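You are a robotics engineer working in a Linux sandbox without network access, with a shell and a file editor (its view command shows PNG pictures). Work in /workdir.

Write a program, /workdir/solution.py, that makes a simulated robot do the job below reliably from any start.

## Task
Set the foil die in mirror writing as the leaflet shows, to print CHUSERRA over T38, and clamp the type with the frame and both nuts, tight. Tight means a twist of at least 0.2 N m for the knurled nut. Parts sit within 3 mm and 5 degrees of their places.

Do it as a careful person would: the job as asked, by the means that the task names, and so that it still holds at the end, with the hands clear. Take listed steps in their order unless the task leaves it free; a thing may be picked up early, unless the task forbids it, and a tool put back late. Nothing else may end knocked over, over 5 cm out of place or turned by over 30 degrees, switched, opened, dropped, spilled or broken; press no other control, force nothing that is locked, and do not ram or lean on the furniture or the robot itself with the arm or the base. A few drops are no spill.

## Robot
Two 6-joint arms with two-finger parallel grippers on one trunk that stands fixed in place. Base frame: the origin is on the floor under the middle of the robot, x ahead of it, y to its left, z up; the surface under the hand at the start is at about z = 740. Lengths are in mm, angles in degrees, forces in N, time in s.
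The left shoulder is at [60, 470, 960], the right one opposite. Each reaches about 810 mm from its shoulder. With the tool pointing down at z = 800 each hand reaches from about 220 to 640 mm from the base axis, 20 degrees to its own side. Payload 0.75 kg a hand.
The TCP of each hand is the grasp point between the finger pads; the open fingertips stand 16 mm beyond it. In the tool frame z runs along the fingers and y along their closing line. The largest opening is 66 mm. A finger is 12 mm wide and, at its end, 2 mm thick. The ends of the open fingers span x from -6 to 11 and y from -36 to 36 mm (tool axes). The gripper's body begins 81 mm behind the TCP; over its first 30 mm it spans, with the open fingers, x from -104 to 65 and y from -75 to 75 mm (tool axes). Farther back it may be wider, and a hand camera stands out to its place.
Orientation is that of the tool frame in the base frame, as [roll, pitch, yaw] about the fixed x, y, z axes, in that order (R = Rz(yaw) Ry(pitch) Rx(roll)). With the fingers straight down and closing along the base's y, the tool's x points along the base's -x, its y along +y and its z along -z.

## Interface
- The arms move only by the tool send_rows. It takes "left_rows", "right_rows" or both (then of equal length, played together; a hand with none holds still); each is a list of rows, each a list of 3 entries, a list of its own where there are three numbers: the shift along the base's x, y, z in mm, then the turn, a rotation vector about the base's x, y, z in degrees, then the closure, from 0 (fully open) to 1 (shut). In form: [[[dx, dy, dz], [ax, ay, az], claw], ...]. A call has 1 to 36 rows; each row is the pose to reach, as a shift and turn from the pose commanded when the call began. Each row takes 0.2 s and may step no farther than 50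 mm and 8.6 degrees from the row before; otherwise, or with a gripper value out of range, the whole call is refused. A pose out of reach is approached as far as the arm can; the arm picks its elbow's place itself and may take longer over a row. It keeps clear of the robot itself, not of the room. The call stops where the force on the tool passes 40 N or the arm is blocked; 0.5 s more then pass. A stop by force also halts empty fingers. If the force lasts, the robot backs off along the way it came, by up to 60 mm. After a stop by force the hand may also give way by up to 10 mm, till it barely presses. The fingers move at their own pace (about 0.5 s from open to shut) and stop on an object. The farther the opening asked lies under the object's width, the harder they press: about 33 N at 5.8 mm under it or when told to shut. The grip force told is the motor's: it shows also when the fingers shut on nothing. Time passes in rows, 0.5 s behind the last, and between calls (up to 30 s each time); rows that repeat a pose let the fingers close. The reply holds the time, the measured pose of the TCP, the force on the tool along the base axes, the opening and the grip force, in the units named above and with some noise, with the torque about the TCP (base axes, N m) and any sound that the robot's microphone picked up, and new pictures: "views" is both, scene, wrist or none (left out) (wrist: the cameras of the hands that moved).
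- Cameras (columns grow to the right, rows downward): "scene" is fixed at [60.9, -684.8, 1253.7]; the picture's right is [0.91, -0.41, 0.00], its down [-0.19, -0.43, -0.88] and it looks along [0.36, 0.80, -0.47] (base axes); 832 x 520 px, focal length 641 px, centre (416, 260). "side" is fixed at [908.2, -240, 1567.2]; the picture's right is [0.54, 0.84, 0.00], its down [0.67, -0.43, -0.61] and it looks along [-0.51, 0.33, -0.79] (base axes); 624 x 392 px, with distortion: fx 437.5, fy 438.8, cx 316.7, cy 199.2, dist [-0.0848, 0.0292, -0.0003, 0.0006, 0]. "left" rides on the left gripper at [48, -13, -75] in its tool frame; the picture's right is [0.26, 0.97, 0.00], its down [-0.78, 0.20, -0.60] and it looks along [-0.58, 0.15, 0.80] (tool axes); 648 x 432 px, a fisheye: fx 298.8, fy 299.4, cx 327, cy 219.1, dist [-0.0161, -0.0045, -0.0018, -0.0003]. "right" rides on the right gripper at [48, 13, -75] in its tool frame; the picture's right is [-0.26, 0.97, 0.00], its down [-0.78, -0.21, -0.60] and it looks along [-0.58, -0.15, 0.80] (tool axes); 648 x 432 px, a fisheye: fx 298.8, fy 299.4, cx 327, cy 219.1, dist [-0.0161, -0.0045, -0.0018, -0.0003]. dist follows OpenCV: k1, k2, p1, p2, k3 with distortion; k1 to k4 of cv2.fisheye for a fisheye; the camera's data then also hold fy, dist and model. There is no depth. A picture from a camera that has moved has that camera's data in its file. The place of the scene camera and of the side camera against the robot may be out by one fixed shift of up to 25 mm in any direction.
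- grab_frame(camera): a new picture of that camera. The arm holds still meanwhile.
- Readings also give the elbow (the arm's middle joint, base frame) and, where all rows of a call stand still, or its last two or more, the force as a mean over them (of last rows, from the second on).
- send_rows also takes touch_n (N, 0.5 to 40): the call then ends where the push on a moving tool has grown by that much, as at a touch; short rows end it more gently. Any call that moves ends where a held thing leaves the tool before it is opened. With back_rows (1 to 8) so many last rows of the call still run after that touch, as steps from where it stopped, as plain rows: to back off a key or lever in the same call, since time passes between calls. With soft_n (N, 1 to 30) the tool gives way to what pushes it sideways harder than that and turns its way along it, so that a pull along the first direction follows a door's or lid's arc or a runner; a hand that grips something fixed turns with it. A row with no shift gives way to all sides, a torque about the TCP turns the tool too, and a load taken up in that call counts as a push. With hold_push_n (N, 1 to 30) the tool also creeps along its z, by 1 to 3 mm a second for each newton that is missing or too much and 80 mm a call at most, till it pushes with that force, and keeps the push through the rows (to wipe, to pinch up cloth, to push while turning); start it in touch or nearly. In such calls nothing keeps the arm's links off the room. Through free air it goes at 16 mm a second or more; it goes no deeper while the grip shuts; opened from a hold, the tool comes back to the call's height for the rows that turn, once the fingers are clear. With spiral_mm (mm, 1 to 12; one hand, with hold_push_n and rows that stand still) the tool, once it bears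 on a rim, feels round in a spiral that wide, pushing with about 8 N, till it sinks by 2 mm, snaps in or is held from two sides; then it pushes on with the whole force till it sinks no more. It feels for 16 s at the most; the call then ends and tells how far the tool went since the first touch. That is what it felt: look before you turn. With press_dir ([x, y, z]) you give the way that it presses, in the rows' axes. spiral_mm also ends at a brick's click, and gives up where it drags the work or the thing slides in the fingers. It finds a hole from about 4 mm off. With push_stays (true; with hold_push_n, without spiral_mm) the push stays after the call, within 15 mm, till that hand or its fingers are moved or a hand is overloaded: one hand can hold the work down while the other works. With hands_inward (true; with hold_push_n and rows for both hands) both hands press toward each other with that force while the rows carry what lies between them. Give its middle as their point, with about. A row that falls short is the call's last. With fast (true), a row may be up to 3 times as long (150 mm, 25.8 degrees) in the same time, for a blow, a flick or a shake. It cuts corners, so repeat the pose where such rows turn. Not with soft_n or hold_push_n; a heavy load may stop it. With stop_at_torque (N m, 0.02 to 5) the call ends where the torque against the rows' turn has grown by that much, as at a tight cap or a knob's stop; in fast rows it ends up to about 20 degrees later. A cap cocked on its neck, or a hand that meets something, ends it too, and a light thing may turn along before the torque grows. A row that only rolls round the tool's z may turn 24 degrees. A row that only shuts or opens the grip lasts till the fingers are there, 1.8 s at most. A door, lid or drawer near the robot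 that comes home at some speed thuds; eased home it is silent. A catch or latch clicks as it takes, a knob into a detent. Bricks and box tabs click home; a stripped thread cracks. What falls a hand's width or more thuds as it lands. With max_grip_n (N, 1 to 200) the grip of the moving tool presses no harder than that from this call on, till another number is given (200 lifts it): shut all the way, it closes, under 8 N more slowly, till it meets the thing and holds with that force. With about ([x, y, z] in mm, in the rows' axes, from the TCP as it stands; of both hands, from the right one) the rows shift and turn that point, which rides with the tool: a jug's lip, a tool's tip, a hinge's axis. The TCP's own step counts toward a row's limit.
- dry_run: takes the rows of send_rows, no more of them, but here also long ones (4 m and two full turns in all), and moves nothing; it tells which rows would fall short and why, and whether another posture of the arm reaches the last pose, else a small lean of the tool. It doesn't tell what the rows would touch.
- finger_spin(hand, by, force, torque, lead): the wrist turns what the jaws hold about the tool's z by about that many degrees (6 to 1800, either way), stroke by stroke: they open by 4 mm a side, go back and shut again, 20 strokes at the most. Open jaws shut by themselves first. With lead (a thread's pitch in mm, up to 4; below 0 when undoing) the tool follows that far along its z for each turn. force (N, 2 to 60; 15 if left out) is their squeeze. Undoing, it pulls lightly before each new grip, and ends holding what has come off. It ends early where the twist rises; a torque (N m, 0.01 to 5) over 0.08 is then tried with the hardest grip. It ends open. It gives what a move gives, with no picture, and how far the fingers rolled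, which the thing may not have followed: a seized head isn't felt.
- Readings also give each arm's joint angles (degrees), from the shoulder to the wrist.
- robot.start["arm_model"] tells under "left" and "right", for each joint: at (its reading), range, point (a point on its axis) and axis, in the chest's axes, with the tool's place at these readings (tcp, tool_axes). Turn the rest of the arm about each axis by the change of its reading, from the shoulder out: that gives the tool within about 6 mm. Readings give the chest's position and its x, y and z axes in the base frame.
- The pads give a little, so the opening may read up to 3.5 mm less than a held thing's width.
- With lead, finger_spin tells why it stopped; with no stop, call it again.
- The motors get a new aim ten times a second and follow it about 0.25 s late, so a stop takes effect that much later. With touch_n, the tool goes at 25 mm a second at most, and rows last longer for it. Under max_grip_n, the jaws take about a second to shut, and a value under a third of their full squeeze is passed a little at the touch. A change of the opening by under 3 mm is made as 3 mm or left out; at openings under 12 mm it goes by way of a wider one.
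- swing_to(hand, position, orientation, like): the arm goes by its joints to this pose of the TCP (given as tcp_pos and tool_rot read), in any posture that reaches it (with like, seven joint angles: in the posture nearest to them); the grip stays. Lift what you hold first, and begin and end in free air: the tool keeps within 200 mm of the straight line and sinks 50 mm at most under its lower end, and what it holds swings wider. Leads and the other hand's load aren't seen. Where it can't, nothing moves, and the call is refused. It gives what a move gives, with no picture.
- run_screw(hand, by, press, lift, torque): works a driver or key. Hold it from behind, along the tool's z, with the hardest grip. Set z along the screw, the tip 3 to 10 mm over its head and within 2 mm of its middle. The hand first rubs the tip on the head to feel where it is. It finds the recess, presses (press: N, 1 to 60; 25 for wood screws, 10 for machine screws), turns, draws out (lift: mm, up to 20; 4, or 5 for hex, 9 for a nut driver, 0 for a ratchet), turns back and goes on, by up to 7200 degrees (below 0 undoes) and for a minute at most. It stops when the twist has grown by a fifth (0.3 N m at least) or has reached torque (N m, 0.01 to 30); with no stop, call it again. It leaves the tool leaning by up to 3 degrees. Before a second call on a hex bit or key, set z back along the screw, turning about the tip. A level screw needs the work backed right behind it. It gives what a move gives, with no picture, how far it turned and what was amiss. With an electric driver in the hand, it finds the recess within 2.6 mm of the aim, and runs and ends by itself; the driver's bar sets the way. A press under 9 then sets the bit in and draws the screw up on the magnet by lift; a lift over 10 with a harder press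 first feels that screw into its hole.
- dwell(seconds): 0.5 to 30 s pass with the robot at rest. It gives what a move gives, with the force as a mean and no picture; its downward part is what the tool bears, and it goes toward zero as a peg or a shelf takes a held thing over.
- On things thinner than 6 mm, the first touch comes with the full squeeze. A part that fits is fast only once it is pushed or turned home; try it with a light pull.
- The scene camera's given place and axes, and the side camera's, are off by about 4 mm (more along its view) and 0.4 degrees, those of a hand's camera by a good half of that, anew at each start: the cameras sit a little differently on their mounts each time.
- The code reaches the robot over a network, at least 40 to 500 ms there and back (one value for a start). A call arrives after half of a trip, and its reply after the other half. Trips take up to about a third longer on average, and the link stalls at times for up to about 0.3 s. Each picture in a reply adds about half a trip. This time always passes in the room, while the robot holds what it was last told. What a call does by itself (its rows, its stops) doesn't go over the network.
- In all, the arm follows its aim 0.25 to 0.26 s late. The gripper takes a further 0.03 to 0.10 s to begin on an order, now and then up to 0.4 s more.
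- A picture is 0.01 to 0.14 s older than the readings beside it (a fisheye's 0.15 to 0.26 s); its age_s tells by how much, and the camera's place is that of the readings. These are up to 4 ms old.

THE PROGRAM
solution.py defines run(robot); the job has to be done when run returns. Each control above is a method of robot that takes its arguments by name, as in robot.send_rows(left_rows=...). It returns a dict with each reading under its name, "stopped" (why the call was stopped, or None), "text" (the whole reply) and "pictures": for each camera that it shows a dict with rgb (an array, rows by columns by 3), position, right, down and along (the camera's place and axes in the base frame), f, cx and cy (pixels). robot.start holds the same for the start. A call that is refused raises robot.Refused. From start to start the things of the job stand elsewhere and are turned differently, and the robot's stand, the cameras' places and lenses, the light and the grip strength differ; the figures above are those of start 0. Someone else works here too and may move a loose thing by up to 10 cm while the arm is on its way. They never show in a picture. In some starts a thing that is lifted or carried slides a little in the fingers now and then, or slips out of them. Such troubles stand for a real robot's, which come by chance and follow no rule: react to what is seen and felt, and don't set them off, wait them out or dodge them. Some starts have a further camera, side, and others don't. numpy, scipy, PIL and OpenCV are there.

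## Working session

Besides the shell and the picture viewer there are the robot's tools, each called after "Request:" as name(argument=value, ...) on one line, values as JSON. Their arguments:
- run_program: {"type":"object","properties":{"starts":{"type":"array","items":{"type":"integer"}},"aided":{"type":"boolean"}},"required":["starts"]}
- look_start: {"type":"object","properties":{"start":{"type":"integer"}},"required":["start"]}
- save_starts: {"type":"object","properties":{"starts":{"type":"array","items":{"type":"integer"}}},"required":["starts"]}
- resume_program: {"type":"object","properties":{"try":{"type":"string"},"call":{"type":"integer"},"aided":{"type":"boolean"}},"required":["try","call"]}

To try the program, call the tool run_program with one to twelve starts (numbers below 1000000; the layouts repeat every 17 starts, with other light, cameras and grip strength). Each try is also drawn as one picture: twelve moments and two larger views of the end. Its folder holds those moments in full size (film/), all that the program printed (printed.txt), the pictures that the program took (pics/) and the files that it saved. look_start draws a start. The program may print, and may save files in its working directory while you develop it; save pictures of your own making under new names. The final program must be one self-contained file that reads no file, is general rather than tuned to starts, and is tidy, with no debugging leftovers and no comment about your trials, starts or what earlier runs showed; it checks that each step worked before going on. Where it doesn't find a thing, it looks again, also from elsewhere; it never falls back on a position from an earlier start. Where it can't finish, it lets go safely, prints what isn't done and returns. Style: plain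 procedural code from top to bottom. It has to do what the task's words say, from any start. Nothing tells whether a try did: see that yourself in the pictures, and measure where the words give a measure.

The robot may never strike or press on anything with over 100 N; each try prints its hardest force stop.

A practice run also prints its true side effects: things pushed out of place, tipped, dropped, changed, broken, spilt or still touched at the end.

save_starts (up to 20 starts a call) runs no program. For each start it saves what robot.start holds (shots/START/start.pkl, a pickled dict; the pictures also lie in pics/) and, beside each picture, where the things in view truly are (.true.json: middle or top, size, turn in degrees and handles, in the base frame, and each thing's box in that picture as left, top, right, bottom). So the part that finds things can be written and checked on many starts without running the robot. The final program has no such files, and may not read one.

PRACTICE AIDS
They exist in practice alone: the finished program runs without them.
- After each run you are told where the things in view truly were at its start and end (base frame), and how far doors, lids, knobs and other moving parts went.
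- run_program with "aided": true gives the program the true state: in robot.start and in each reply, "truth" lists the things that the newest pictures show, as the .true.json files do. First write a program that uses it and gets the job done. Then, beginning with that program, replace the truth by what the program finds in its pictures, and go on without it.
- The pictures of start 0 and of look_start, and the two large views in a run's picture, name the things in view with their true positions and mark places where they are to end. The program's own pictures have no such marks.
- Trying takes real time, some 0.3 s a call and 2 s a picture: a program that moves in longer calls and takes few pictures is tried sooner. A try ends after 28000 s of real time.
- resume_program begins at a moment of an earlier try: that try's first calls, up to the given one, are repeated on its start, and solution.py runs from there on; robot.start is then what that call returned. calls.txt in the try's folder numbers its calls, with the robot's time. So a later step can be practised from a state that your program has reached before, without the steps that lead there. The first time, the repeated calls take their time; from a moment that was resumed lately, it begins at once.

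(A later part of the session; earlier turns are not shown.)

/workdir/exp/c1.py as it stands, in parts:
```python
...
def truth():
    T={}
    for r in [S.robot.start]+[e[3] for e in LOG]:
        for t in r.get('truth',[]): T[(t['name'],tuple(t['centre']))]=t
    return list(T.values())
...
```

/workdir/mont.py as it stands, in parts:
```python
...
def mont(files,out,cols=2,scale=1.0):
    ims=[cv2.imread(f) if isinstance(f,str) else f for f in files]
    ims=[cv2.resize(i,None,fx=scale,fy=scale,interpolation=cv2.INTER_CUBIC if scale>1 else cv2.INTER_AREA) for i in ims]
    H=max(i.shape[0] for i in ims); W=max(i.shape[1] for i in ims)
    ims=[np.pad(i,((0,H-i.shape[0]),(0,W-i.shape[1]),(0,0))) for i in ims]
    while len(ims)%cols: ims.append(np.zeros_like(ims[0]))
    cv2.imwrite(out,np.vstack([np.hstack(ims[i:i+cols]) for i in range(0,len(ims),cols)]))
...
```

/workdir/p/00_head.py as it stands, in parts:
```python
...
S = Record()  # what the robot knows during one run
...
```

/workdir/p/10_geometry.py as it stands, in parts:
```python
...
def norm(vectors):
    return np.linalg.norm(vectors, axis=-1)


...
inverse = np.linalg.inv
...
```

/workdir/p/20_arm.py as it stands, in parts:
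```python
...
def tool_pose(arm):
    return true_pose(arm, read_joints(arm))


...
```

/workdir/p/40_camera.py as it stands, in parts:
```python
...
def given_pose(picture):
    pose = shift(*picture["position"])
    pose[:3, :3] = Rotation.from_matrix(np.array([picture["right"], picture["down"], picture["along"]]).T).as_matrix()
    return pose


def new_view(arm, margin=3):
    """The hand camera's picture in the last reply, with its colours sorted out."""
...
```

```bash
cd /workdir; cat p/00* p/10* p/20* p/30*
```

```text
"""Sets CHUSERRA over T38 in the type holder, then clamps the type with the frame and both nuts.

Lengths are in mm and angles in degrees. A pose is a 4 x 4 matrix in the base frame; most helpers also take stacks of them.
"""
from types import SimpleNamespace as Record

import cv2
import numpy as np
from scipy.spatial.transform import Rotation

TABLE = 740.0
MAT = TABLE + 8

S = Record()  # what the robot knows during one run


class Unfinished(Exception):
    """Raised when the job cannot be taken any further."""


# ---------------------------------------------------------------- geometry

X, Y, Z = 0, 1, 2


def turn(axis, angle):
    angle = np.radians(angle)
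    pose = np.tile(np.eye(4), np.shape(angle) + (1, 1))
    a, b = (axis + 1) % 3, (axis + 2) % 3
    pose[..., a, a] = pose[..., b, b] = np.cos(angle)
    pose[..., b, a] = np.sin(angle)
    pose[..., a, b] = -np.sin(angle)
    return pose


def shift(x, y, z):
    place = np.stack(np.broadcast_arrays(x, y, z), -1)
    pose = np.tile(np.eye(4), place.shape[:-1] + (1, 1))
    pose[..., :3, 3] = place
    return pose


def placed(pose, place):
    """The same orientation at another place."""
    pose = pose + 0 * shift(*np.moveaxis(place, -1, 0))
    pose[..., :3, 3] = place
    return pose


def nudged(pose, step):
    """Turns a pose about its origin by the rotation vector step[:3] and shifts it by step[3:]."""
    moved = pose.copy()
    moved[:3, :3] = cv2.Rodrigues(np.radians(step[:3]))[0] @ pose[:3, :3]
    moved[:3, 3] += step[3:]
    return moved


def difference(pose, origin):
    """The step that nudges origin to pose."""
    spin = Rotation.from_matrix(pose[..., :3, :3] @ np.swapaxes(origin[..., :3, :3], -1, -2))
    return np.concatenate([spin.as_rotvec(degrees=True), pose[..., :3, 3] - origin[..., :3, 3]], -1)


def apply(pose, points):
    return points @ np.swapaxes(pose[..., :3, :3], -1, -2) + pose[..., None, :3, 3]


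def norm(vectors):
    return np.linalg.norm(vectors, axis=-1)


def unit(vectors):
    return vectors / np.maximum(norm(vectors), 1e-9)[..., None]


def heading(pose):
    return np.degrees(np.arctan2(pose[..., 1, 0], pose[..., 0, 0]))


def lean(pose):
    return np.degrees(np.arccos(np.clip(pose[..., 2, 2], -1, 1)))


def grid(*axes):
    """All combinations of the given values, as one flat array for each axis."""
    return [values.ravel() for values in np.meshgrid(*axes, indexing="ij")]


inverse = np.linalg.inv
DOWN = turn(Y, 180)


# ---------------------------------------------------------------- arm kinematics

UPPER_ARM = np.array([59.55, 0, 300])
FOREARM = 300.0
HAND = 199.75


def forward(arm, q):
    q = np.moveaxis(q, -1, 0)
    return (shift(*arm.shoulder) @ turn(Z, -arm.side * q[0]) @ turn(Y, q[1]) @ shift(*UPPER_ARM)
            @ turn(Y, q[2] - 90) @ shift(FOREARM, 0, 0) @ turn(X, -arm.side * q[3]) @ turn(Y, q[4])
            @ turn(X, -arm.side * q[5]) @ shift(HAND, 0, 0) @ turn(Y, 90))


def wrist(arm, tool):
    """The wrist centre as seen from the shoulder."""
    return tool[..., :3, 3] - HAND * tool[..., :3, 2] - arm.shoulder


def backward(arm, tool):
    centre, upper = wrist(arm, tool), norm(UPPER_ARM)
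    span = np.minimum(norm(centre), upper + FOREARM - 1e-6)
    bend = np.arctan2(UPPER_ARM[0], UPPER_ARM[2])
    waist = np.degrees(np.arctan2(centre[..., 1], centre[..., 0]))
    shoulder = np.degrees(np.arctan2(norm(centre[..., :2]), centre[..., 2]) - bend
                          - np.arccos(np.clip((upper**2 + span**2 - FOREARM**2) / (2 * upper * span), -1, 1)))
    elbow = 180 + np.degrees(bend - np.arccos((upper**2 + FOREARM**2 - span**2) / (2 * upper * FOREARM)))
    rest = turn(Y, 90 - shoulder - elbow) @ turn(Z, -waist) @ tool @ turn(Y, -90)
    roll = np.degrees(np.arctan2(rest[..., 1, 0], -rest[..., 2, 0]))
    pitch = np.degrees(np.arccos(np.clip(rest[..., 0, 0], -1, 1)))
    spin = np.degrees(np.arctan2(rest[..., 0, 1], rest[..., 0, 2]))
    return np.stack([-arm.side * waist, shoulder, elbow, -arm.side * roll, pitch, -arm.side * spin], -1)


def leverage(arm, q):
    """How far out the wrist is, from -1 (folded) to 1 (stretched); the joints sag in step with it."""
    out = (UPPER_ARM[0] * np.cos(np.radians(q[..., 1])) + UPPER_ARM[2] * np.sin(np.radians(q[..., 1]))
           + FOREARM * np.sin(np.radians(q[..., 1] + q[..., 2])))
    return out / 150 - 3


def joint_error(arm, q):
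    """True joint angles minus the angles that the motors read."""
    return arm.error[:6] + arm.error[6:] * leverage(arm, q)[..., None]


def true_pose(arm, q):
    return forward(arm, q + joint_error(arm, q) + arm.trim)


def joints_for(arm, tool):
    """The joint readings at which the tool truly has this pose."""
    q = backward(arm, tool) - arm.trim
    return q - joint_error(arm, q - joint_error(arm, q))


def read_joints(arm):
    pose = shift(*S.reply[arm.name + "_tcp_pos"])
    pose[:3, :3] = Rotation.from_euler("xyz", S.reply[arm.name + "_tool_rot"], degrees=True).as_matrix()
    return backward(arm, pose)


def tool_pose(arm):
    return true_pose(arm, read_joints(arm))


def opening(arm):
    return S.reply[arm.name + "_grip_width"]


# ---------------------------------------------------------------- motion

WIDEST = 66.0
TRAVEL_HEIGHT = MAT + 100


def lag(arm, q, direction):
    """How far the soft joints rest from their aim after a move in these directions."""
    out = leverage(arm, q)[..., None]
    sag = np.array([0, 1.43, 0.25, 0, 0.05, 0]) + out * np.array([0, 0.47, 0, 0, 0, 0])
    friction = np.array([0.17, 1.07, 0.35, 0.11, 0.24, 0.2]) + out * np.array([0, 0.18, 0, 0, 0, 0])
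    return sag - direction * friction


def play(arm, aims, **options):
    """Sends joint aims as rows, in as many calls as the limits ask for. Tells whether they all ran."""
    rows = [arm.aim]
    for aim in aims:
        step = difference(forward(arm, aim), forward(arm, rows[-1]))
        parts = int(max(norm(step[:3]) / 7.8, norm(step[3:]) / 44, np.abs(aim - rows[-1]).max() / 12)) + 1
        rows += list(np.linspace(rows[-1], aim, parts + 1)[1:])
    rows = np.array(rows[1:])
    while len(rows):
        steps = difference(forward(arm, rows[:36]), forward(arm, arm.aim))
        count = int(np.cumprod(norm(steps[:, :3]) < 165).sum())
        message = [[step[3:].tolist(), step[:3].tolist(), arm.closure] for step in steps[:count]]
        S.reply = S.robot.send_rows(**{arm.name + "_rows": message}, **(options if count == len(rows) else {}))
        arm.aim, rows = rows[count - 1], rows[count:]
        if S.reply["stopped"]:
            arm.aim = read_joints(arm)
            return False
    return True


def follow(arm, path, **options):
    """Leads the joints along a path, aiming ahead of them by their lag."""
    aims, last = [], read_joints(arm)
    for q in path:
        arm.direction = np.where(np.abs(q - last) > 0.02, np.sign(q - last), arm.direction)
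        aims.append(q - lag(arm, q, arm.direction))
        last = q
    return play(arm, aims + aims[-1:], **options)


def eased(share):
    share = np.clip(share, 0, 1)
    return share**2 * (3 - 2 * share)


def line(arm, start, end, pace):
    """Joint path of a straight move between two tool poses, slow at both ends."""
    step = difference(end, start)
    count = int(max(norm(step[3:]) / pace, norm(step[:3]) / 5)) + 3
    return joints_for(arm, np.array([nudged(start, step * share) for share in eased(np.arange(1, count + 1) / count)]))


def sweep(arm, start, end):
    """Joint path between two tool poses that turns the wrist the way its joints allow and keeps the height between theirs."""
    first, last = joints_for(arm, start), joints_for(arm, end)
    count = int(max(norm(end[:3, 3] - start[:3, 3]) / 28, np.abs(last - first).max() / 6)) + 2
    share = np.arange(1, count + 1)[:, None] / count
    share = (share + eased(share)) / 2
    poses = true_pose(arm, first + (last - first) * share)
    poses[:, 2, 3] = start[2, 3] + (end[2, 3] - start[2, 3]) * share[:, 0]
    return joints_for(arm, poses)


def raised(pose, height):
    return shift(0, 0, max(height - pose[2, 3], 0)) @ pose


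def travel(arm, goal, height=TRAVEL_HEIGHT, **options):
    """Goes up, across and down to a tool pose."""
    arm.trim = np.zeros(6)
    start = tool_pose(arm)
    over_start, over_goal = raised(start, height), raised(goal, height)
    path = [line(arm, start, over_start, 14)] if start[2, 3] < height - 2 else []
    path.append(sweep(arm, over_start, over_goal))
    if goal[2, 3] < height:
        path.append(line(arm, over_goal, goal, 14))
    return follow(arm, np.concatenate(path), **options)


def anchor(arm, pose):
    """Swings the motors' aim to a pose in free air, so that it is exactly known again."""
    angles = Rotation.from_matrix(pose[:3, :3]).as_euler("xyz", degrees=True)
    arm.aim = backward(arm, pose)
    S.reply = S.robot.swing_to(hand=arm.name, position=pose[:3, 3].tolist(), orientation=angles.tolist(),
                               like=np.insert(arm.aim, 2, 0).tolist())


def set_jaws(arm, width):
    arm.closure = float(np.clip(1 - width / WIDEST, 0, 1))
    play(arm, [arm.aim] * 2)
    return opening(arm)
```

```bash
cd /workdir; cat p/40* p/60* exp/c1.py
```

```text
# ---------------------------------------------------------------- pictures

# A finger as convex pieces; x and z in the tool frame, y from the middle of the jaws when they are shut.
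FINGER = [np.array([(x, y, z) for x, z, *across in piece for y in across]) for piece in (
    [(6, 16.4, 0.2, 2.5), (-3.4, 16.4, 0.2, 2.5), (17, -37, 5.5, 26), (-22, -37, 5.5, 26)],
    [(17, -37, 5.5, 26), (23.6, -44, 6.2, 28), (26, -51, 6.8, 30), (22, -58, 7.4, 30), (-28, -56, 7, 28), (-22, -37, 5.5, 26)],
    [(17, -58, 7.5, 31), (17, -80, 9, 31), (-21, -58, 7.5, 31), (-21, -80, 9, 31)])]


def on_both_fingers(points, width):
    return [(points + [0, width / 2, 0]) * [1, side, 1] for side in (1, -1)]


def bent(angle, lens):
    square = angle * angle
    return 1 + square * (lens[0] + square * (lens[1] + square * (lens[2] + square * lens[3])))


def pixels(view, local):
    """Where points given in the camera's own axes show in its fisheye picture."""
    radius = np.hypot(local[..., 0], local[..., 1]) + 1e-9
    angle = np.arctan2(radius, local[..., 2])
    return local[..., :2] * (angle * bent(angle, view.lens) / radius)[..., None] * view.focal + view.centre


def project(view, points):
    return pixels(view, (points - view.pose[:3, 3]) @ view.pose[:3, :3])


def rays(view, spots):
    flat = (spots - view.centre) / view.focal
    angle = norm(flat)
    for _ in range(5):
        angle = norm(flat) / bent(angle, view.lens)
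    return np.concatenate([unit(flat) * np.sin(angle)[..., None], np.cos(angle)[..., None]], -1) @ view.pose[:3, :3].T


def at_height(view, spots, height):
    ray = rays(view, spots)
    return view.pose[:3, 3] + ray * ((height - view.pose[2, 3]) / np.minimum(ray[..., 2], -0.05))[..., None]


def sample(image, spots):
    """The picture's values at any array of pixel positions; zero outside it."""
    flat = spots.reshape(-1, 2).astype(np.float32)
    padded = np.resize(flat, (len(flat) // 1024 + 1, 1024, 2))
    values = cv2.remap(image, padded, None, cv2.INTER_LINEAR)
    return values.reshape((-1,) + image.shape[2:])[:len(flat)].reshape(spots.shape[:-1] + image.shape[2:])


def outline(view, points):
    """The outline of a convex body in the picture."""
    sight = points - view.pose[:3, 3]
    axis = unit(unit(sight).mean(0))
    across = np.linalg.svd(axis[None])[2][1:]
    corners = points[cv2.convexHull((sight @ across.T / (sight @ axis)[:, None]).astype(np.float32), returnPoints=False).ravel()]
    return project(view, np.linspace(corners, np.roll(corners, -1, 0), 8, endpoint=False, axis=1).reshape(-1, 3))


def painted(view, bodies, grow=0):
    """Mask of the pixels that convex bodies cover."""
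    mask = np.zeros(view.rgb.shape[:2], np.uint8)
    for body in bodies:
        cv2.fillPoly(mask, [np.round(outline(view, body) * 8).astype(np.int32)], 1, shift=3)
    return cv2.dilate(mask, cv2.getStructuringElement(cv2.MORPH_ELLIPSE, (2 * grow + 1,) * 2)) > 0


def clear_of_fingers(view, margin):
    tool = view.pose @ inverse(view.arm.mount)
    fingers = [apply(tool, side) for piece in FINGER for side in on_both_fingers(piece, view.opening)]
    rows, columns = np.indices(view.rgb.shape[:2])
    inside = np.hypot(columns - view.centre[0], rows - view.centre[1]) < 1.05 * view.focal[0]
    return (inside & ~painted(view, fingers, margin)).astype(np.float32)


def given_pose(picture):
    pose = shift(*picture["position"])
    pose[:3, :3] = Rotation.from_matrix(np.array([picture["right"], picture["down"], picture["along"]]).T).as_matrix()
    return pose


def new_view(arm, margin=3):
    """The hand camera's picture in the last reply, with its colours sorted out."""
    picture = S.reply["pictures"][arm.name]
    q = read_joints(arm)
    view = Record(arm=arm, q=q, opening=opening(arm), pose=true_pose(arm, q) @ arm.mount, rgb=picture["rgb"],
                  focal=np.array([picture["f"], picture["fy"]]), centre=np.array([picture["cx"], picture["cy"]]),
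                  lens=picture["dist"])
    view.clear = clear_of_fingers(view, margin)
    smooth = cv2.GaussianBlur(view.rgb.astype(np.float32), (0, 0), 0.8)
    red, green, blue = np.moveaxis(np.log(smooth + 6), -1, 0)
    view.blue, view.yellow, view.bright = blue - red, green - (blue + red) / 2, smooth.mean(-1)
    lit = (view.clear > 0) & (view.bright > 40)
    counts, levels = np.histogram(view.blue[lit], np.arange(0.1, 0.9, 0.02))
    counts = np.convolve(counts, np.ones(3), "same")
    level = levels[np.flatnonzero(counts >= counts.max() / 4)[-1]]
    mat = lit & (view.blue > level - 0.1)
    if mat.sum() > 4000:
        arm.mat_colour = np.median(view.blue[mat]), np.median(view.yellow[mat])
    view.blue -= arm.mat_colour[0]
    view.yellow -= arm.mat_colour[1]
    return view


# ---------------------------------------------------------------- the mat and the arms' errors

MAT_SIZE = np.array([236.0, 640.0])


def find_mat_roughly(views):
    """The place of the rectangle that covers the most blue and the least else."""
    x, y = np.meshgrid(np.arange(100, 900, 8.0), np.arange(-640, 640, 8.0), indexing="ij")
    votes = np.zeros(x.shape, np.float32)
    for view in views:
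        points = np.dstack([x, y, np.full(x.shape, MAT)])
        blue = np.where((view.blue > -0.13) & (view.bright > 30), 1, -0.6).astype(np.float32)
        votes += sample(blue * view.clear, project(view, points)) * unit(view.pose[:3, 3] - points)[..., 2] ** 2
    best = cv2.boxFilter(votes, -1, tuple((MAT_SIZE[::-1] / 8).astype(int)), borderType=cv2.BORDER_CONSTANT).argmax()
    return shift(x.flat[best], y.flat[best], MAT)


import pickle
LOG=[]
class Spy:
    def __init__(s,r): s.r=r
    def __getattr__(s,k):
        f=getattr(s.r,k)
        if not callable(f) or k=='Refused': return f
        def g(**kw):
            before={a.name:(a.aim.copy()) for a in S.arms}
            r=f(**kw); LOG.append((k,kw,before,r)); return r
        return g
def truth():
    T={}
    for r in [S.robot.start]+[e[3] for e in LOG]:
        for t in r.get('truth',[]): T[(t['name'],tuple(t['centre']))]=t
    return list(T.values())
def ok(arm,T):
    q=backward(arm,T)
    return norm(wrist(arm,T))<578 and q[1]<66 and abs(q[5])<165 and q[4]>20 and q[4]<120
def pull(arm,T):
    w=wrist(arm,T); r=norm(w[:2]); m=np.sqrt(570**2-w[2]**2)
    if r>m: T=shift(*(w[:2]*(m/r-1)),0)@T
    return T
def run(robot):
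    S.robot=Spy(robot); S.reply=robot.start
    S.arms=[Record(name=n,side=s,shoulder=np.array([60,470*s,960.]),error=np.zeros(12),trim=np.zeros(6),direction=np.zeros(6),closure=0.,aim=np.zeros(6)) for n,s in(('left',1),('right',-1))]
    try: main()
    finally: pickle.dump((robot.start,LOG),open('log.pkl','wb'))
def main():
    rng=np.random.default_rng(int(S.reply['left_tcp_pos'][0]*10))
    V=[]
    for arm in S.arms:
        arm.mount=inverse(tool_pose(arm))@given_pose(S.reply['pictures'][arm.name]); arm.mat_colour=(.35,0); V.append(new_view(arm,10))
    for arm in S.arms: anchor(arm,shift(300,330*arm.side,960)@DOWN)
    for arm in S.arms:
        travel(arm,shift(380,200*arm.side,1000)@DOWN@turn(Y,10),views='wrist'); V.append(new_view(arm,10)); travel(arm,shift(300,330*arm.side,960)@DOWN)
    mx,my,_=find_mat_roughly(V)[:3,3]; print('mat',mx,my,find_mat_roughly(V[:2])[:2,3])
    for arm in S.arms:
        s=arm.side
        for x,y,z,yaw,tilt in [(-70,270,200,0,0),(-10,250,150,90,10),(0,400,150,-90,10),(0,290,135,-90,10),(0,180,135,-90,10),(0,80,150,-90,0),(-20,130,135,-20,-25),(-90,60,140,-45,10)]:
            T=pull(arm,shift(mx+x,my+s*y,MAT+z)@turn(Z,s*yaw)@DOWN@turn(Y,tilt))
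            if ok(arm,T): travel(arm,T,views='wrist')
            else: print('skip',arm.name,x,y,backward(arm,T))
        travel(arm,shift(300,330*s,960)@DOWN)
    for arm in S.arms:
        s=arm.side; done=[]
        for t in sorted(truth(),key=lambda t:-s*t['centre'][1]):
            if t['name'] in('type board','shoe brush','sample sandal') or (t['centre'][1]*s<0) or any(norm(np.array(t['centre'])-d)<15 for d in done): continue
            c=np.array(t['centre']); done.append(c)
            for k in range(200):
                tilt=rng.choice([0,0,0,10,-20,-35]) if t['tilt'] else rng.choice([0,0,0,0,10,-15]); R=turn(Z,rng.uniform(-180,180))@DOWN@turn(Y,tilt)
                T=shift(*c)@R@shift(-rng.uniform(0,25),0,-rng.uniform(70,80)-25*(t['name']=='type holder'))
                if ok(arm,T) and (c[0]<mx+60 or (T@[-104,0,-96,1])[0]<mx+170): travel(arm,T,views='wrist'); break
        travel(arm,shift(300,330*s,960)@DOWN)
    print('stops',[e[3]['stopped'] for e in LOG if e[3]['stopped']])
```

View /workdir/start0/pics/000_scene.png

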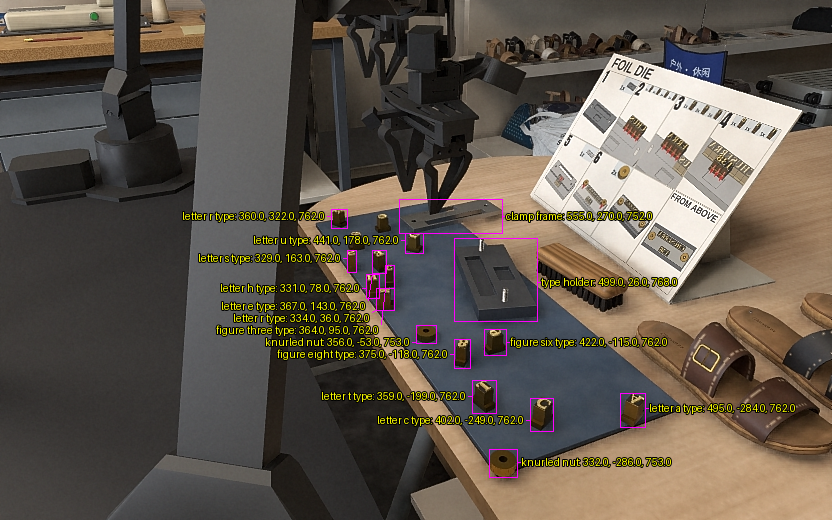

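```bash
cd /workdir; cat mont.py; cat dims.py | head -120; cat src/vis0.py; ls runs/013_start0 runs/013_start0/pics | head -60; cat shots/0/*scene*.true.json 2>/dev/null | head -c 1500; ls shots/0 shots/0/pics
```

```text
import cv2, numpy as np, sys
def mont(files,out,cols=2,scale=1.0):
    ims=[cv2.imread(f) if isinstance(f,str) else f for f in files]
    ims=[cv2.resize(i,None,fx=scale,fy=scale,interpolation=cv2.INTER_CUBIC if scale>1 else cv2.INTER_AREA) for i in ims]
    H=max(i.shape[0] for i in ims); W=max(i.shape[1] for i in ims)
    ims=[np.pad(i,((0,H-i.shape[0]),(0,W-i.shape[1]),(0,0))) for i in ims]
    while len(ims)%cols: ims.append(np.zeros_like(ims[0]))
    cv2.imwrite(out,np.vstack([np.hstack(ims[i:i+cols]) for i in range(0,len(ims),cols)]))
if __name__=='__main__':
    mont(sys.argv[4:],sys.argv[1],int(sys.argv[2]),float(sys.argv[3]))
exec(open('src/base0.py').read()); exec(open('src/vis0.py').read())
from scipy.optimize import least_squares
from scipy.spatial import cKDTree
import mont,sys
W={'c':14,'h':16,'u':15,'s':12,'e':13,'r':14,'a':15,'t':14,'three':12,'eight':13,'six':13,'b':14,'o':15}
D0=dict(hl=92.5,hw=40,hh=16,ax=59,a0=5.7,a1=30.3,bx=20.5,b0=-30.3,b1=-5.7,pd=6,sx=75,sr=4,fl=90,fw=30,fax=59.5,fa0=9.5,fa1=26.5,fbx=21,fb0=-26.5,fb1=-9.5,fsx=75,fr=4.5,sh=8,fh=6,gh=26.5,fd=12,dw=0)
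def model(name,D):
    if name=='type board': return prism(-320,320,-118,118,0,8),np.array([[[-320,-118,0],[320,118,8]]],float)
    if name=='type holder':
        l,w,h=D['hl'],D['hw'],D['hh']; z=h-D['pd']
        E=np.concatenate([prism(-l,l,-w,w,0,h),prism(-D['ax'],D['ax'],D['a0'],D['a1'],z,h),prism(-D['bx'],D['bx'],D['b0'],D['b1'],z,h),circle(D['sx'],0,40,D['sr'],8),circle(-D['sx'],0,40,D['sr'],8)])
        B=[[[-l,-w,0],[l,w,z]],[[-l,D['a1'],0],[l,w,h]],[[-l,-w,0],[l,D['b0'],h]],[[-l,D['b1'],0],[l,D['a0'],h]]]
        for s in (-1,1):
            B+=[np.sort([[s*D['ax'],-w,0],[s*l,w,h]],0),np.sort([[s*D['bx'],-w,0],[s*l,D['a0'],h]],0),[[s*D['sx']-3.5,-3.5,0],[s*D['sx']+3.5,3.5,39.9]]]
        return E,np.array(B,float)
    if name=='clamp frame':
        l,w,h=D['fl'],D['fw'],8
        E=np.concatenate([prism(-l,l,-w,w,0,h),prism(-D['fax'],D['fax'],D['fa0'],D['fa1'],0,h),prism(-D['fbx'],D['fbx'],D['fb0'],D['fb1'],0,h),circle(D['fsx'],0,8,D['fr'],8),circle(-D['fsx'],0,8,D['fr'],8)])
        B=[[[-l,D['fa1'],0],[l,w,h]],[[-l,-w,0],[l,D['fb0'],h]],[[-l,D['fb1'],0],[l,D['fa0'],h]]]
        for s in (-1,1): B+=[np.sort([[s*D['fax'],-w,0],[s*l,w,h]],0),np.sort([[s*D['fbx'],-w,0],[s*l,D['fa0'],h]],0)]
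        return E,np.array(B,float)
    if name=='knurled nut': return circle(0,0,10,13,12),np.array([[[-9,-9,0],[9,9,10]]],float)
    w=W[name.split()[1]]/2+D['dw']; s,f,g,d=D['sh'],D['fh'],D['gh'],D['fd']
    E=[prism(-w,w,-d,d,0,f)[[0,1,2,3,4,6,8,9,10,11]],prism(-w,w,-s,s,f,g)[[0,2,4,5,6,7,8,9,10,11]]]+[[[[a*w,b*s,f],[a*w,b*d,f]]] for a in(-1,1) for b in(-1,1)]
    return np.concatenate(E),np.array([[[-w,-d,0],[w,d,f]],[[-w,-s,0],[w,s,28]]],float)
def load(run):
    L=pickle.load(open(f'runs/{run}/log.pkl','rb')); O={}; V=[]
    for e in L:
        for t in e[3].get('truth',[]):
            if t['name'] not in('shoe brush','sample sandal') and ('type' in t['name'] or t['name'] in('clamp frame','knurled nut')): O.setdefault((t['name'],tuple(t['centre'])),t)
    for e in L:
        if e[0]=='pic' and e[1] in SIDE:
            c=Cam(e[3]['pictures'][e[1]]); c.h=e[1]; c.r=e[2]; c.w=e[2][e[1]+'_grip_width']; c.mask=finger_mask(c,c.h,c.w,EYE[c.h],12); c.R0=c.R.copy(); c.t0=c.t.copy()
            c.img=cv2.GaussianBlur(c.rgb.astype(np.float32),(0,0),.6); V.append(c)
    O=[dict(name=t['name'],v=np.array([t['centre'][0],t['centre'][1],t['yaw']]),v0=np.array([t['centre'][0],t['centre'][1],t['yaw']]),z=t['foot_top_z'][0]) for t in O.values() if t['tilt']==0]
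    return O,V
def measure(c,O,D,r,names=None):
    out=[]; M=[model(o['name'],D) for o in O]; allp=[]
    for k,o in enumerate(O):
        E=M[k][0]; R=rot(Z,o['v'][2]); t=np.r_[o['v'][:2],o['z']]
        if names and o['name'] not in names: continue
        if o['name']!='type board' and np.linalg.norm(t-c.t)>330: continue
        n=np.maximum(1,np.linalg.norm(E[:,1]-E[:,0],axis=1)//(5 if o['name']=='type board' else 2.5)).astype(int)
        ei=np.repeat(np.arange(len(E)),n); u=np.concatenate([(np.arange(m)+1)/(m+1) for m in n])
        P=(E[ei,0]+(E[ei,1]-E[ei,0])*u[:,None])@R.T+t; T=(E[ei,1]-E[ei,0])@R.T; T/=np.linalg.norm(T,axis=1,keepdims=True)
        uv=c.proj(P); ok=(uv>6).all(1)&(uv<[641,425]).all(1)&(np.linalg.norm(P-c.t,axis=1)<450)
        ok[ok]=~c.mask[uv[ok,1].astype(int),uv[ok,0].astype(int)]
        for j,o2 in enumerate(O):
            R2=rot(Z,o2['v'][2]); t2=np.r_[o2['v'][:2],o2['z']]
            if ok.any(): ok[ok]=~hidden((c.t-t2)@R2,(P[ok]-t2)@R2,M[j][1])
        if not ok.any(): continue
        d=c.proj(P[ok]+T[ok]*.1)-uv[ok]; d/=np.linalg.norm(d,axis=1,keepdims=True); nn=np.c_[-d[:,1],d[:,0]]; uv=uv[ok]; ei=ei[ok]; u=u[ok]
        dd=uv[:,None]-uv[None]; near=(np.abs((dd*nn[:,None]).sum(2))<3)&(np.abs((dd*d[:,None]).sum(2))<5)&(np.abs(d@d.T)>.9)&(ei[:,None]!=ei[None])
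        good=~near.any(1) if r<3 else np.ones(len(uv),bool)
        off,st=search(c.img,uv,nn,r); good&=st>4
        if good.any(): out.append((k,ei[good],u[good],(uv+nn*off[:,None])[good],nn[good],np.clip(st[good]/12,0,1)))
    return out
def points(O,D,m,M=None):
    k,ei,u=m[:3]; o=O[k]; E=(M[k] if M else model(o['name'],D)[0])
    return (E[ei,0]+(E[ei,1]-E[ei,0])*u[:,None])@rot(Z,o['v'][2]).T+np.r_[o['v'][:2],o['z']]
def fitcam(c,O,D,radii,names=None):
    for r in radii:
        ms=measure(c,O,D,r,names)
        if not ms: return 0,0
        P=np.concatenate([points(O,D,m) for m in ms]); q,n,w=[np.concatenate([m[i] for m in ms]) for i in(3,4,5)]
        R,t=c.R.copy(),c.t.copy()
        def f(x):
            c.R=rot(x[:3],1)@R; c.t=t+x[3:]
            return np.r_[((c.proj(P)-q)*n).sum(1)*w,rvec(c.R@c.R0.T)/3*r/4,(c.t-c.t0)/8*r/4]
        s=least_squares(f,np.zeros(6),loss='cauchy',f_scale=max(.4,r/5),max_nfev=8); f(s.x)
    return len(P),np.median(np.abs(s.fun))
def overlay(c,O,D,sc=2):
    im=cv2.resize(c.rgb[...,::-1],None,fx=sc,fy=sc,interpolation=cv2.INTER_CUBIC)
    for m in measure(c,O,D,3):
        for p in c.proj(points(O,D,m)): cv2.circle(im,tuple(np.round(((p+.5)*sc-.5)*8).astype(int)),6,(0,255,0),-1,cv2.LINE_AA,3)
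    cs,_=cv2.findContours(cv2.resize(c.mask.astype(np.uint8),None,fx=sc,fy=sc),cv2.RETR_LIST,cv2.CHAIN_APPROX_NONE); cv2.drawContours(im,cs,-1,(0,0,255))
    return im
def top(c,o,z,l,w,sc=6):
    xx,yy=np.meshgrid(np.arange(-l*sc,l*sc+1)/sc,-np.arange(-w*sc,w*sc+1)/sc)
    P=np.dstack([xx,yy,xx*0+z])@rot(Z,o['v'][2]).T+np.r_[o['v'][:2],o['z']]
    uv=c.proj(P).astype(np.float32); return cv2.remap(c.rgb[...,::-1],uv[...,0],uv[...,1],cv2.INTER_CUBIC)
def ba(O,V,D,r,keys):
    ms=[measure(c,O,D,r) for c in V]; nk=len(keys); no=len(O)
    rows=[]; N=nk+3*no+6*len(V); H=np.zeros((N,N)); g=np.zeros(N); al=[]
    M0=[model(o['name'],D)[0] for o in O]; MK=[[model(o['name'],{**D,k:D[k]+.01})[0] for o in O] for k in keys]
    for ci,c in enumerate(V):
        for m in ms[ci]:
            k,_,_,q,n,w=m; P=points(O,D,m,M0); f=lambda P:((c.proj(P)-q)*n).sum(1); e=f(P)
            G=np.stack([(f(P+a*.01)-e)/.01 for a in np.eye(3)],1); o=O[k]
            J=np.c_[np.stack([((points(O,D,m,Mk)-P)*G).sum(1)/.01 for Mk in MK],1),G[:,:2],np.radians(np.cross(P-np.r_[o['v'][:2],0],G)[:,2]),-np.radians(np.cross(P-c.t,G)),-G]
            idx=np.r_[np.arange(nk),nk+3*k+np.arange(3),nk+3*no+6*ci+np.arange(6)]; ww=w**2/(1+(e/.5)**2)/.25
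            H[np.ix_(idx,idx)]+=J.T@(J*ww[:,None]); g[idx]+=J.T@(ww*e); al.append(e)
        i=nk+3*no+6*ci+np.arange(6); p=np.array([1/9]*3+[1/64]*3); H[i,i]+=p; g[i]+=p*np.r_[rvec(c.R@c.R0.T),c.t-c.t0]
    for k,o in enumerate(O):
        i=nk+3*k+np.arange(3); H[i,i]+=100; g[i]+=100*(o['v']-o['v0'])
    H[np.arange(nk),np.arange(nk)]+=10
    x=-np.linalg.solve(H,g)
    for i,k in enumerate(keys): D[k]+=x[i]
    for k,o in enumerate(O): o['v']=o['v']+x[nk+3*k:nk+3*k+3]
    for ci,c in enumerate(V): y=x[nk+3*no+6*ci:][:6]; c.R=rot(y[:3],1)@c.R; c.t=c.t+y[3:]
    return np.median(np.abs(np.concatenate(al)))
MOUNT={'left':np.array([[.2560,-.7757,-.5769],[.9667,.2054,.1528],[0,-.5968,.8024]])}
MOUNT['right']=MOUNT['left']*np.array([[-1,1,1],[1,-1,-1],[-1,1,1]])
for h in MOUNT:
    u,_,v=np.linalg.svd(MOUNT[h]); MOUNT[h]=u@v
EYE={'left':np.array([47.6,-12.7,-75.]),'right':np.array([47.6,12.7,-75.])}
def dense(P,n=8,closed=True):
    P=np.asarray(P,float); Q=np.roll(P,-1,0)
    if not closed: P,Q=P[:-1],Q[:-1]
    return (P[:,None]+(Q-P)[:,None]*(np.arange(n)/n)[:,None]).reshape(-1,P.shape[1])
FINGER=[[(6,0.2,16.4),(6,2.5,16.4),(-3.4,0.2,16.4),(-3.4,2.5,16.4),(17,5.5,-37),(17,26,-37),(-22,5.5,-37),(-22,26,-37)],
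        [(17,5.5,-37),(17,26,-37),(23.6,6.2,-44),(23.6,28,-44),(26,6.8,-51),(26,30,-51),(22,7.4,-58),(22,30,-58),(-28,7,-56),(-28,28,-56),(-22,5.5,-37),(-22,26,-37)],
        [(17,7.5,-58),(17,31,-58),(17,9,-80),(17,31,-80),(-21,7.5,-58),(-21,31,-58),(-21,9,-80),(-21,31,-80)]]
def finger_mask(cam,h,w,eye,grow=4):
    m=np.zeros(cam.rgb.shape[:2],np.uint8)
    for s in (-1,1):
        for part in FINGER:
            P=(np.array(part,float)+[0,w/2,0])*[1,s,1]
            P=(P-eye)@MOUNT[h]; Pn=P/np.linalg.norm(P,axis=1,keepdims=True); a=Pn.mean(0); a/=np.linalg.norm(a)
            e1=np.cross(a,Y); e1/=np.linalg.norm(e1); e2=np.cross(a,e1)
            g=np.c_[P@e1,P@e2]/(P@a)[:,None]
            idx=cv2.convexHull(g.astype(np.float32),returnPoints=False).ravel()
            cv2.fillPoly(m,[np.round(cam.pix(dense(P[idx]))).astype(np.int32)],1)
    yy,xx=np.indices(m.shape); m[np.hypot(xx-cam.c[0],yy-cam.c[1])>316]=1
    return cv2.dilate(m,cv2.getStructuringElement(cv2.MORPH_ELLIPSE,(2*grow+1,)*2))>0
def rect(x0,x1,y0,y1,z): 
    P=np.array([[x0,y0,z],[x1,y0,z],[x1,y1,z],[x0,y1,z]],float); return np.stack([P,np.roll(P,-1,0)],1)
def prism(x0,x1,y0,y1,z0,z1):
    a,b=rect(x0,x1,y0,y1,z0),rect(x0,x1,y0,y1,z1)
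    return np.concatenate([a,b,np.stack([a[:,0],b[:,0]],1)])
def circle(x,y,z,r,n=16):
    a=np.arange(n)*2*np.pi/n; r=r/np.cos(np.pi/n)**.67; P=np.c_[x+r*np.cos(a),y+r*np.sin(a),np.full(n,z)]; return np.stack([P,np.roll(P,-1,0)],1)
def hidden(eye,P,boxes):
    d=P-eye; L=np.linalg.norm(d,axis=1); d=d/L[:,None]; d=np.where(np.abs(d)<1e-9,1e-9,d)
    a=(boxes[None,:,0]+.03-eye)/d[:,None]; b=(boxes[None,:,1]-.03-eye)/d[:,None]
    t0=np.minimum(a,b).max(2); t1=np.maximum(a,b).min(2)
    return ((t0<t1)&(t1>0)&(t0<L[:,None]-.02)).any(1)
def search(img,uv,n,r,sig=None):
    k=np.arange(-r-1,r+1.01,.5); t=np.stack([-n[:,1],n[:,0]],1); prof=0
    for o in (-1.5,0,1.5):
        Q=(uv+o*t)[:,None]+n[:,None]*k[:,None]
        prof=prof+cv2.remap(img,Q[...,0].astype(np.float32),Q[...,1].astype(np.float32),cv2.INTER_LINEAR,borderMode=cv2.BORDER_REPLICATE)/3
    g=np.linalg.norm(prof[:,2:]-prof[:,:-2],axis=2); k=k[1:-1]
    pk=(g[:,1:-1]>=g[:,:-2])&(g[:,1:-1]>g[:,2:])
    sc=pk*np.minimum(g[:,1:-1],20+.1*g[:,1:-1])*np.exp(-.5*(k[1:-1]/(.7*r))**2)
    i=sc.argmax(1)+1; j=np.arange(len(i)); a,b,c=g[j,i-1],g[j,i],g[j,i+1]
    off=k[i]+.25*(a-c)/np.minimum(a-2*b+c,-1e-6)
    return np.where(sc.max(1)>0,off,0), np.where(sc.max(1)>0,b,0)
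runs/013_start0:
calls.txt
film
film.png
log.pkl
pics
printed.txt
solution.py

runs/013_start0/pics:
000_left.json
000_left.png
000_right.json
000_right.png
000_scene.json
000_scene.png
000_side.json
000_side.png
003_left.json
003_left.png
006_right.json
006_right.png
009_left.json
009_left.png
010_left.json
010_left.png
014_left.json
014_left.png
015_left.json
015_left.png
016_left.json
016_left.png
018_left.json
018_left.png
019_left.json
019_left.png
021_left.json
021_left.png
024_right.json
024_right.png
025_right.json
025_right.png
029_right.json
029_right.png
030_right.json
030_right.png
031_right.json
031_right.png
033_right.json
033_right.png
034_right.json
034_right.png
036_right.json
036_right.png
039_left.json
039_left.png
040_left.json
040_left.png
042_left.json
042_left.png
shots/0:
pics
start.pkl

shots/0/pics:
000_left.json
000_left.png
000_left.true.json
000_right.json
000_right.png
000_right.true.json
000_scene.json
000_scene.png
000_scene.true.json
000_side.json
000_side.png
000_side.true.json
```

```bash
cd /workdir; cat > dev.py <<'E'
import glob,pickle,sys,time,json,os
import mont
exec(compile(''.join(open(f).read() for f in sorted(glob.glob('p/*.py'))),'solution','exec'))
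np.set_printoptions(precision=2,suppress=True,linewidth=170)
DATA={int(f.split('start')[1].split('/')[0]):f for f in sorted(glob.glob('runs/01[23]_start*/log.pkl'))}
def mkarms():
    S.arms=[Record(name=n,side=s,shoulder=np.array([60,470*s,960.]),error=np.zeros(12),trim=np.zeros(6),direction=np.zeros(6),closure=0.,aim=np.zeros(6)) for n,s in(('left',1),('right',-1))]
def load(st):
    start,LOG=pickle.load(open(DATA[st],'rb')); mkarms(); S.reply=start; V=[]; T={}
    for arm in S.arms:
        arm.mount=inverse(tool_pose(arm))@given_pose(start['pictures'][arm.name]); arm.mat_colour=(.35,0); V.append(new_view(arm,10)); V[-1].phase=0; V[-1].truth=start['truth']
    parks=0
    for k,kw,b,r in LOG:
        S.reply=r
        for arm in S.arms:
            if arm.name in r.get('pictures',{}): V.append(new_view(arm,10)); V[-1].phase=1 if parks<2 else 2 if parks<4 else 3; V[-1].truth=r['truth']
            if k=='send_rows' and arm.name+'_rows' in kw and 'views' not in kw and norm(np.array(r[arm.name+'_tcp_pos'])-[300,330*arm.side,960])<8: parks+=1
    return V
def truths(V):
    T={}
    for v in V:
        for t in v.truth: T[(t['name'],tuple(t['centre']))]=t
    return list(T.values())
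def bgr(v): return np.ascontiguousarray(v.rgb[...,::-1])
E
cat > t.py <<'E'
from dev import *
V=load(3); print([v.phase for v in V]); print(V[5].truth[:3])
mont.mont([bgr(v) for v in V[:20]],'v/a.png',5,.55)
E
python3 t.py
```

```text
[0, 0, 1, 1, 2, 2, 2, 2, 2, 2, 2, 2, 2, 2, 2, 2, 2, 2, 2, 2, 3, 3, 3, 3, 3, 3, 3, 3, 3, 3, 3, 3, 3, 3, 3, 3, 3]
[{'name': 'type holder', 'centre': [396.0, 66.0, 768.0], 'size': [185.0, 80.0, 40.0], 'yaw': -4.0, 'tilt': 0, 'foot_top_z': [748.0, 788.0]}, {'name': 'letter c type', 'centre': [440.0, -243.0, 762.0], 'size': [14.0, 24.0, 28.0], 'yaw': 179.0, 'tilt': 0, 'foot_top_z': [748.0, 776.0]}, {'name': 'letter h type', 'centre': [528.0, 79.0, 762.0], 'size': [16.0, 24.0, 28.0], 'yaw': -93.0, 'tilt': 0, 'foot_top_z': [748.0, 776.0]}]
```

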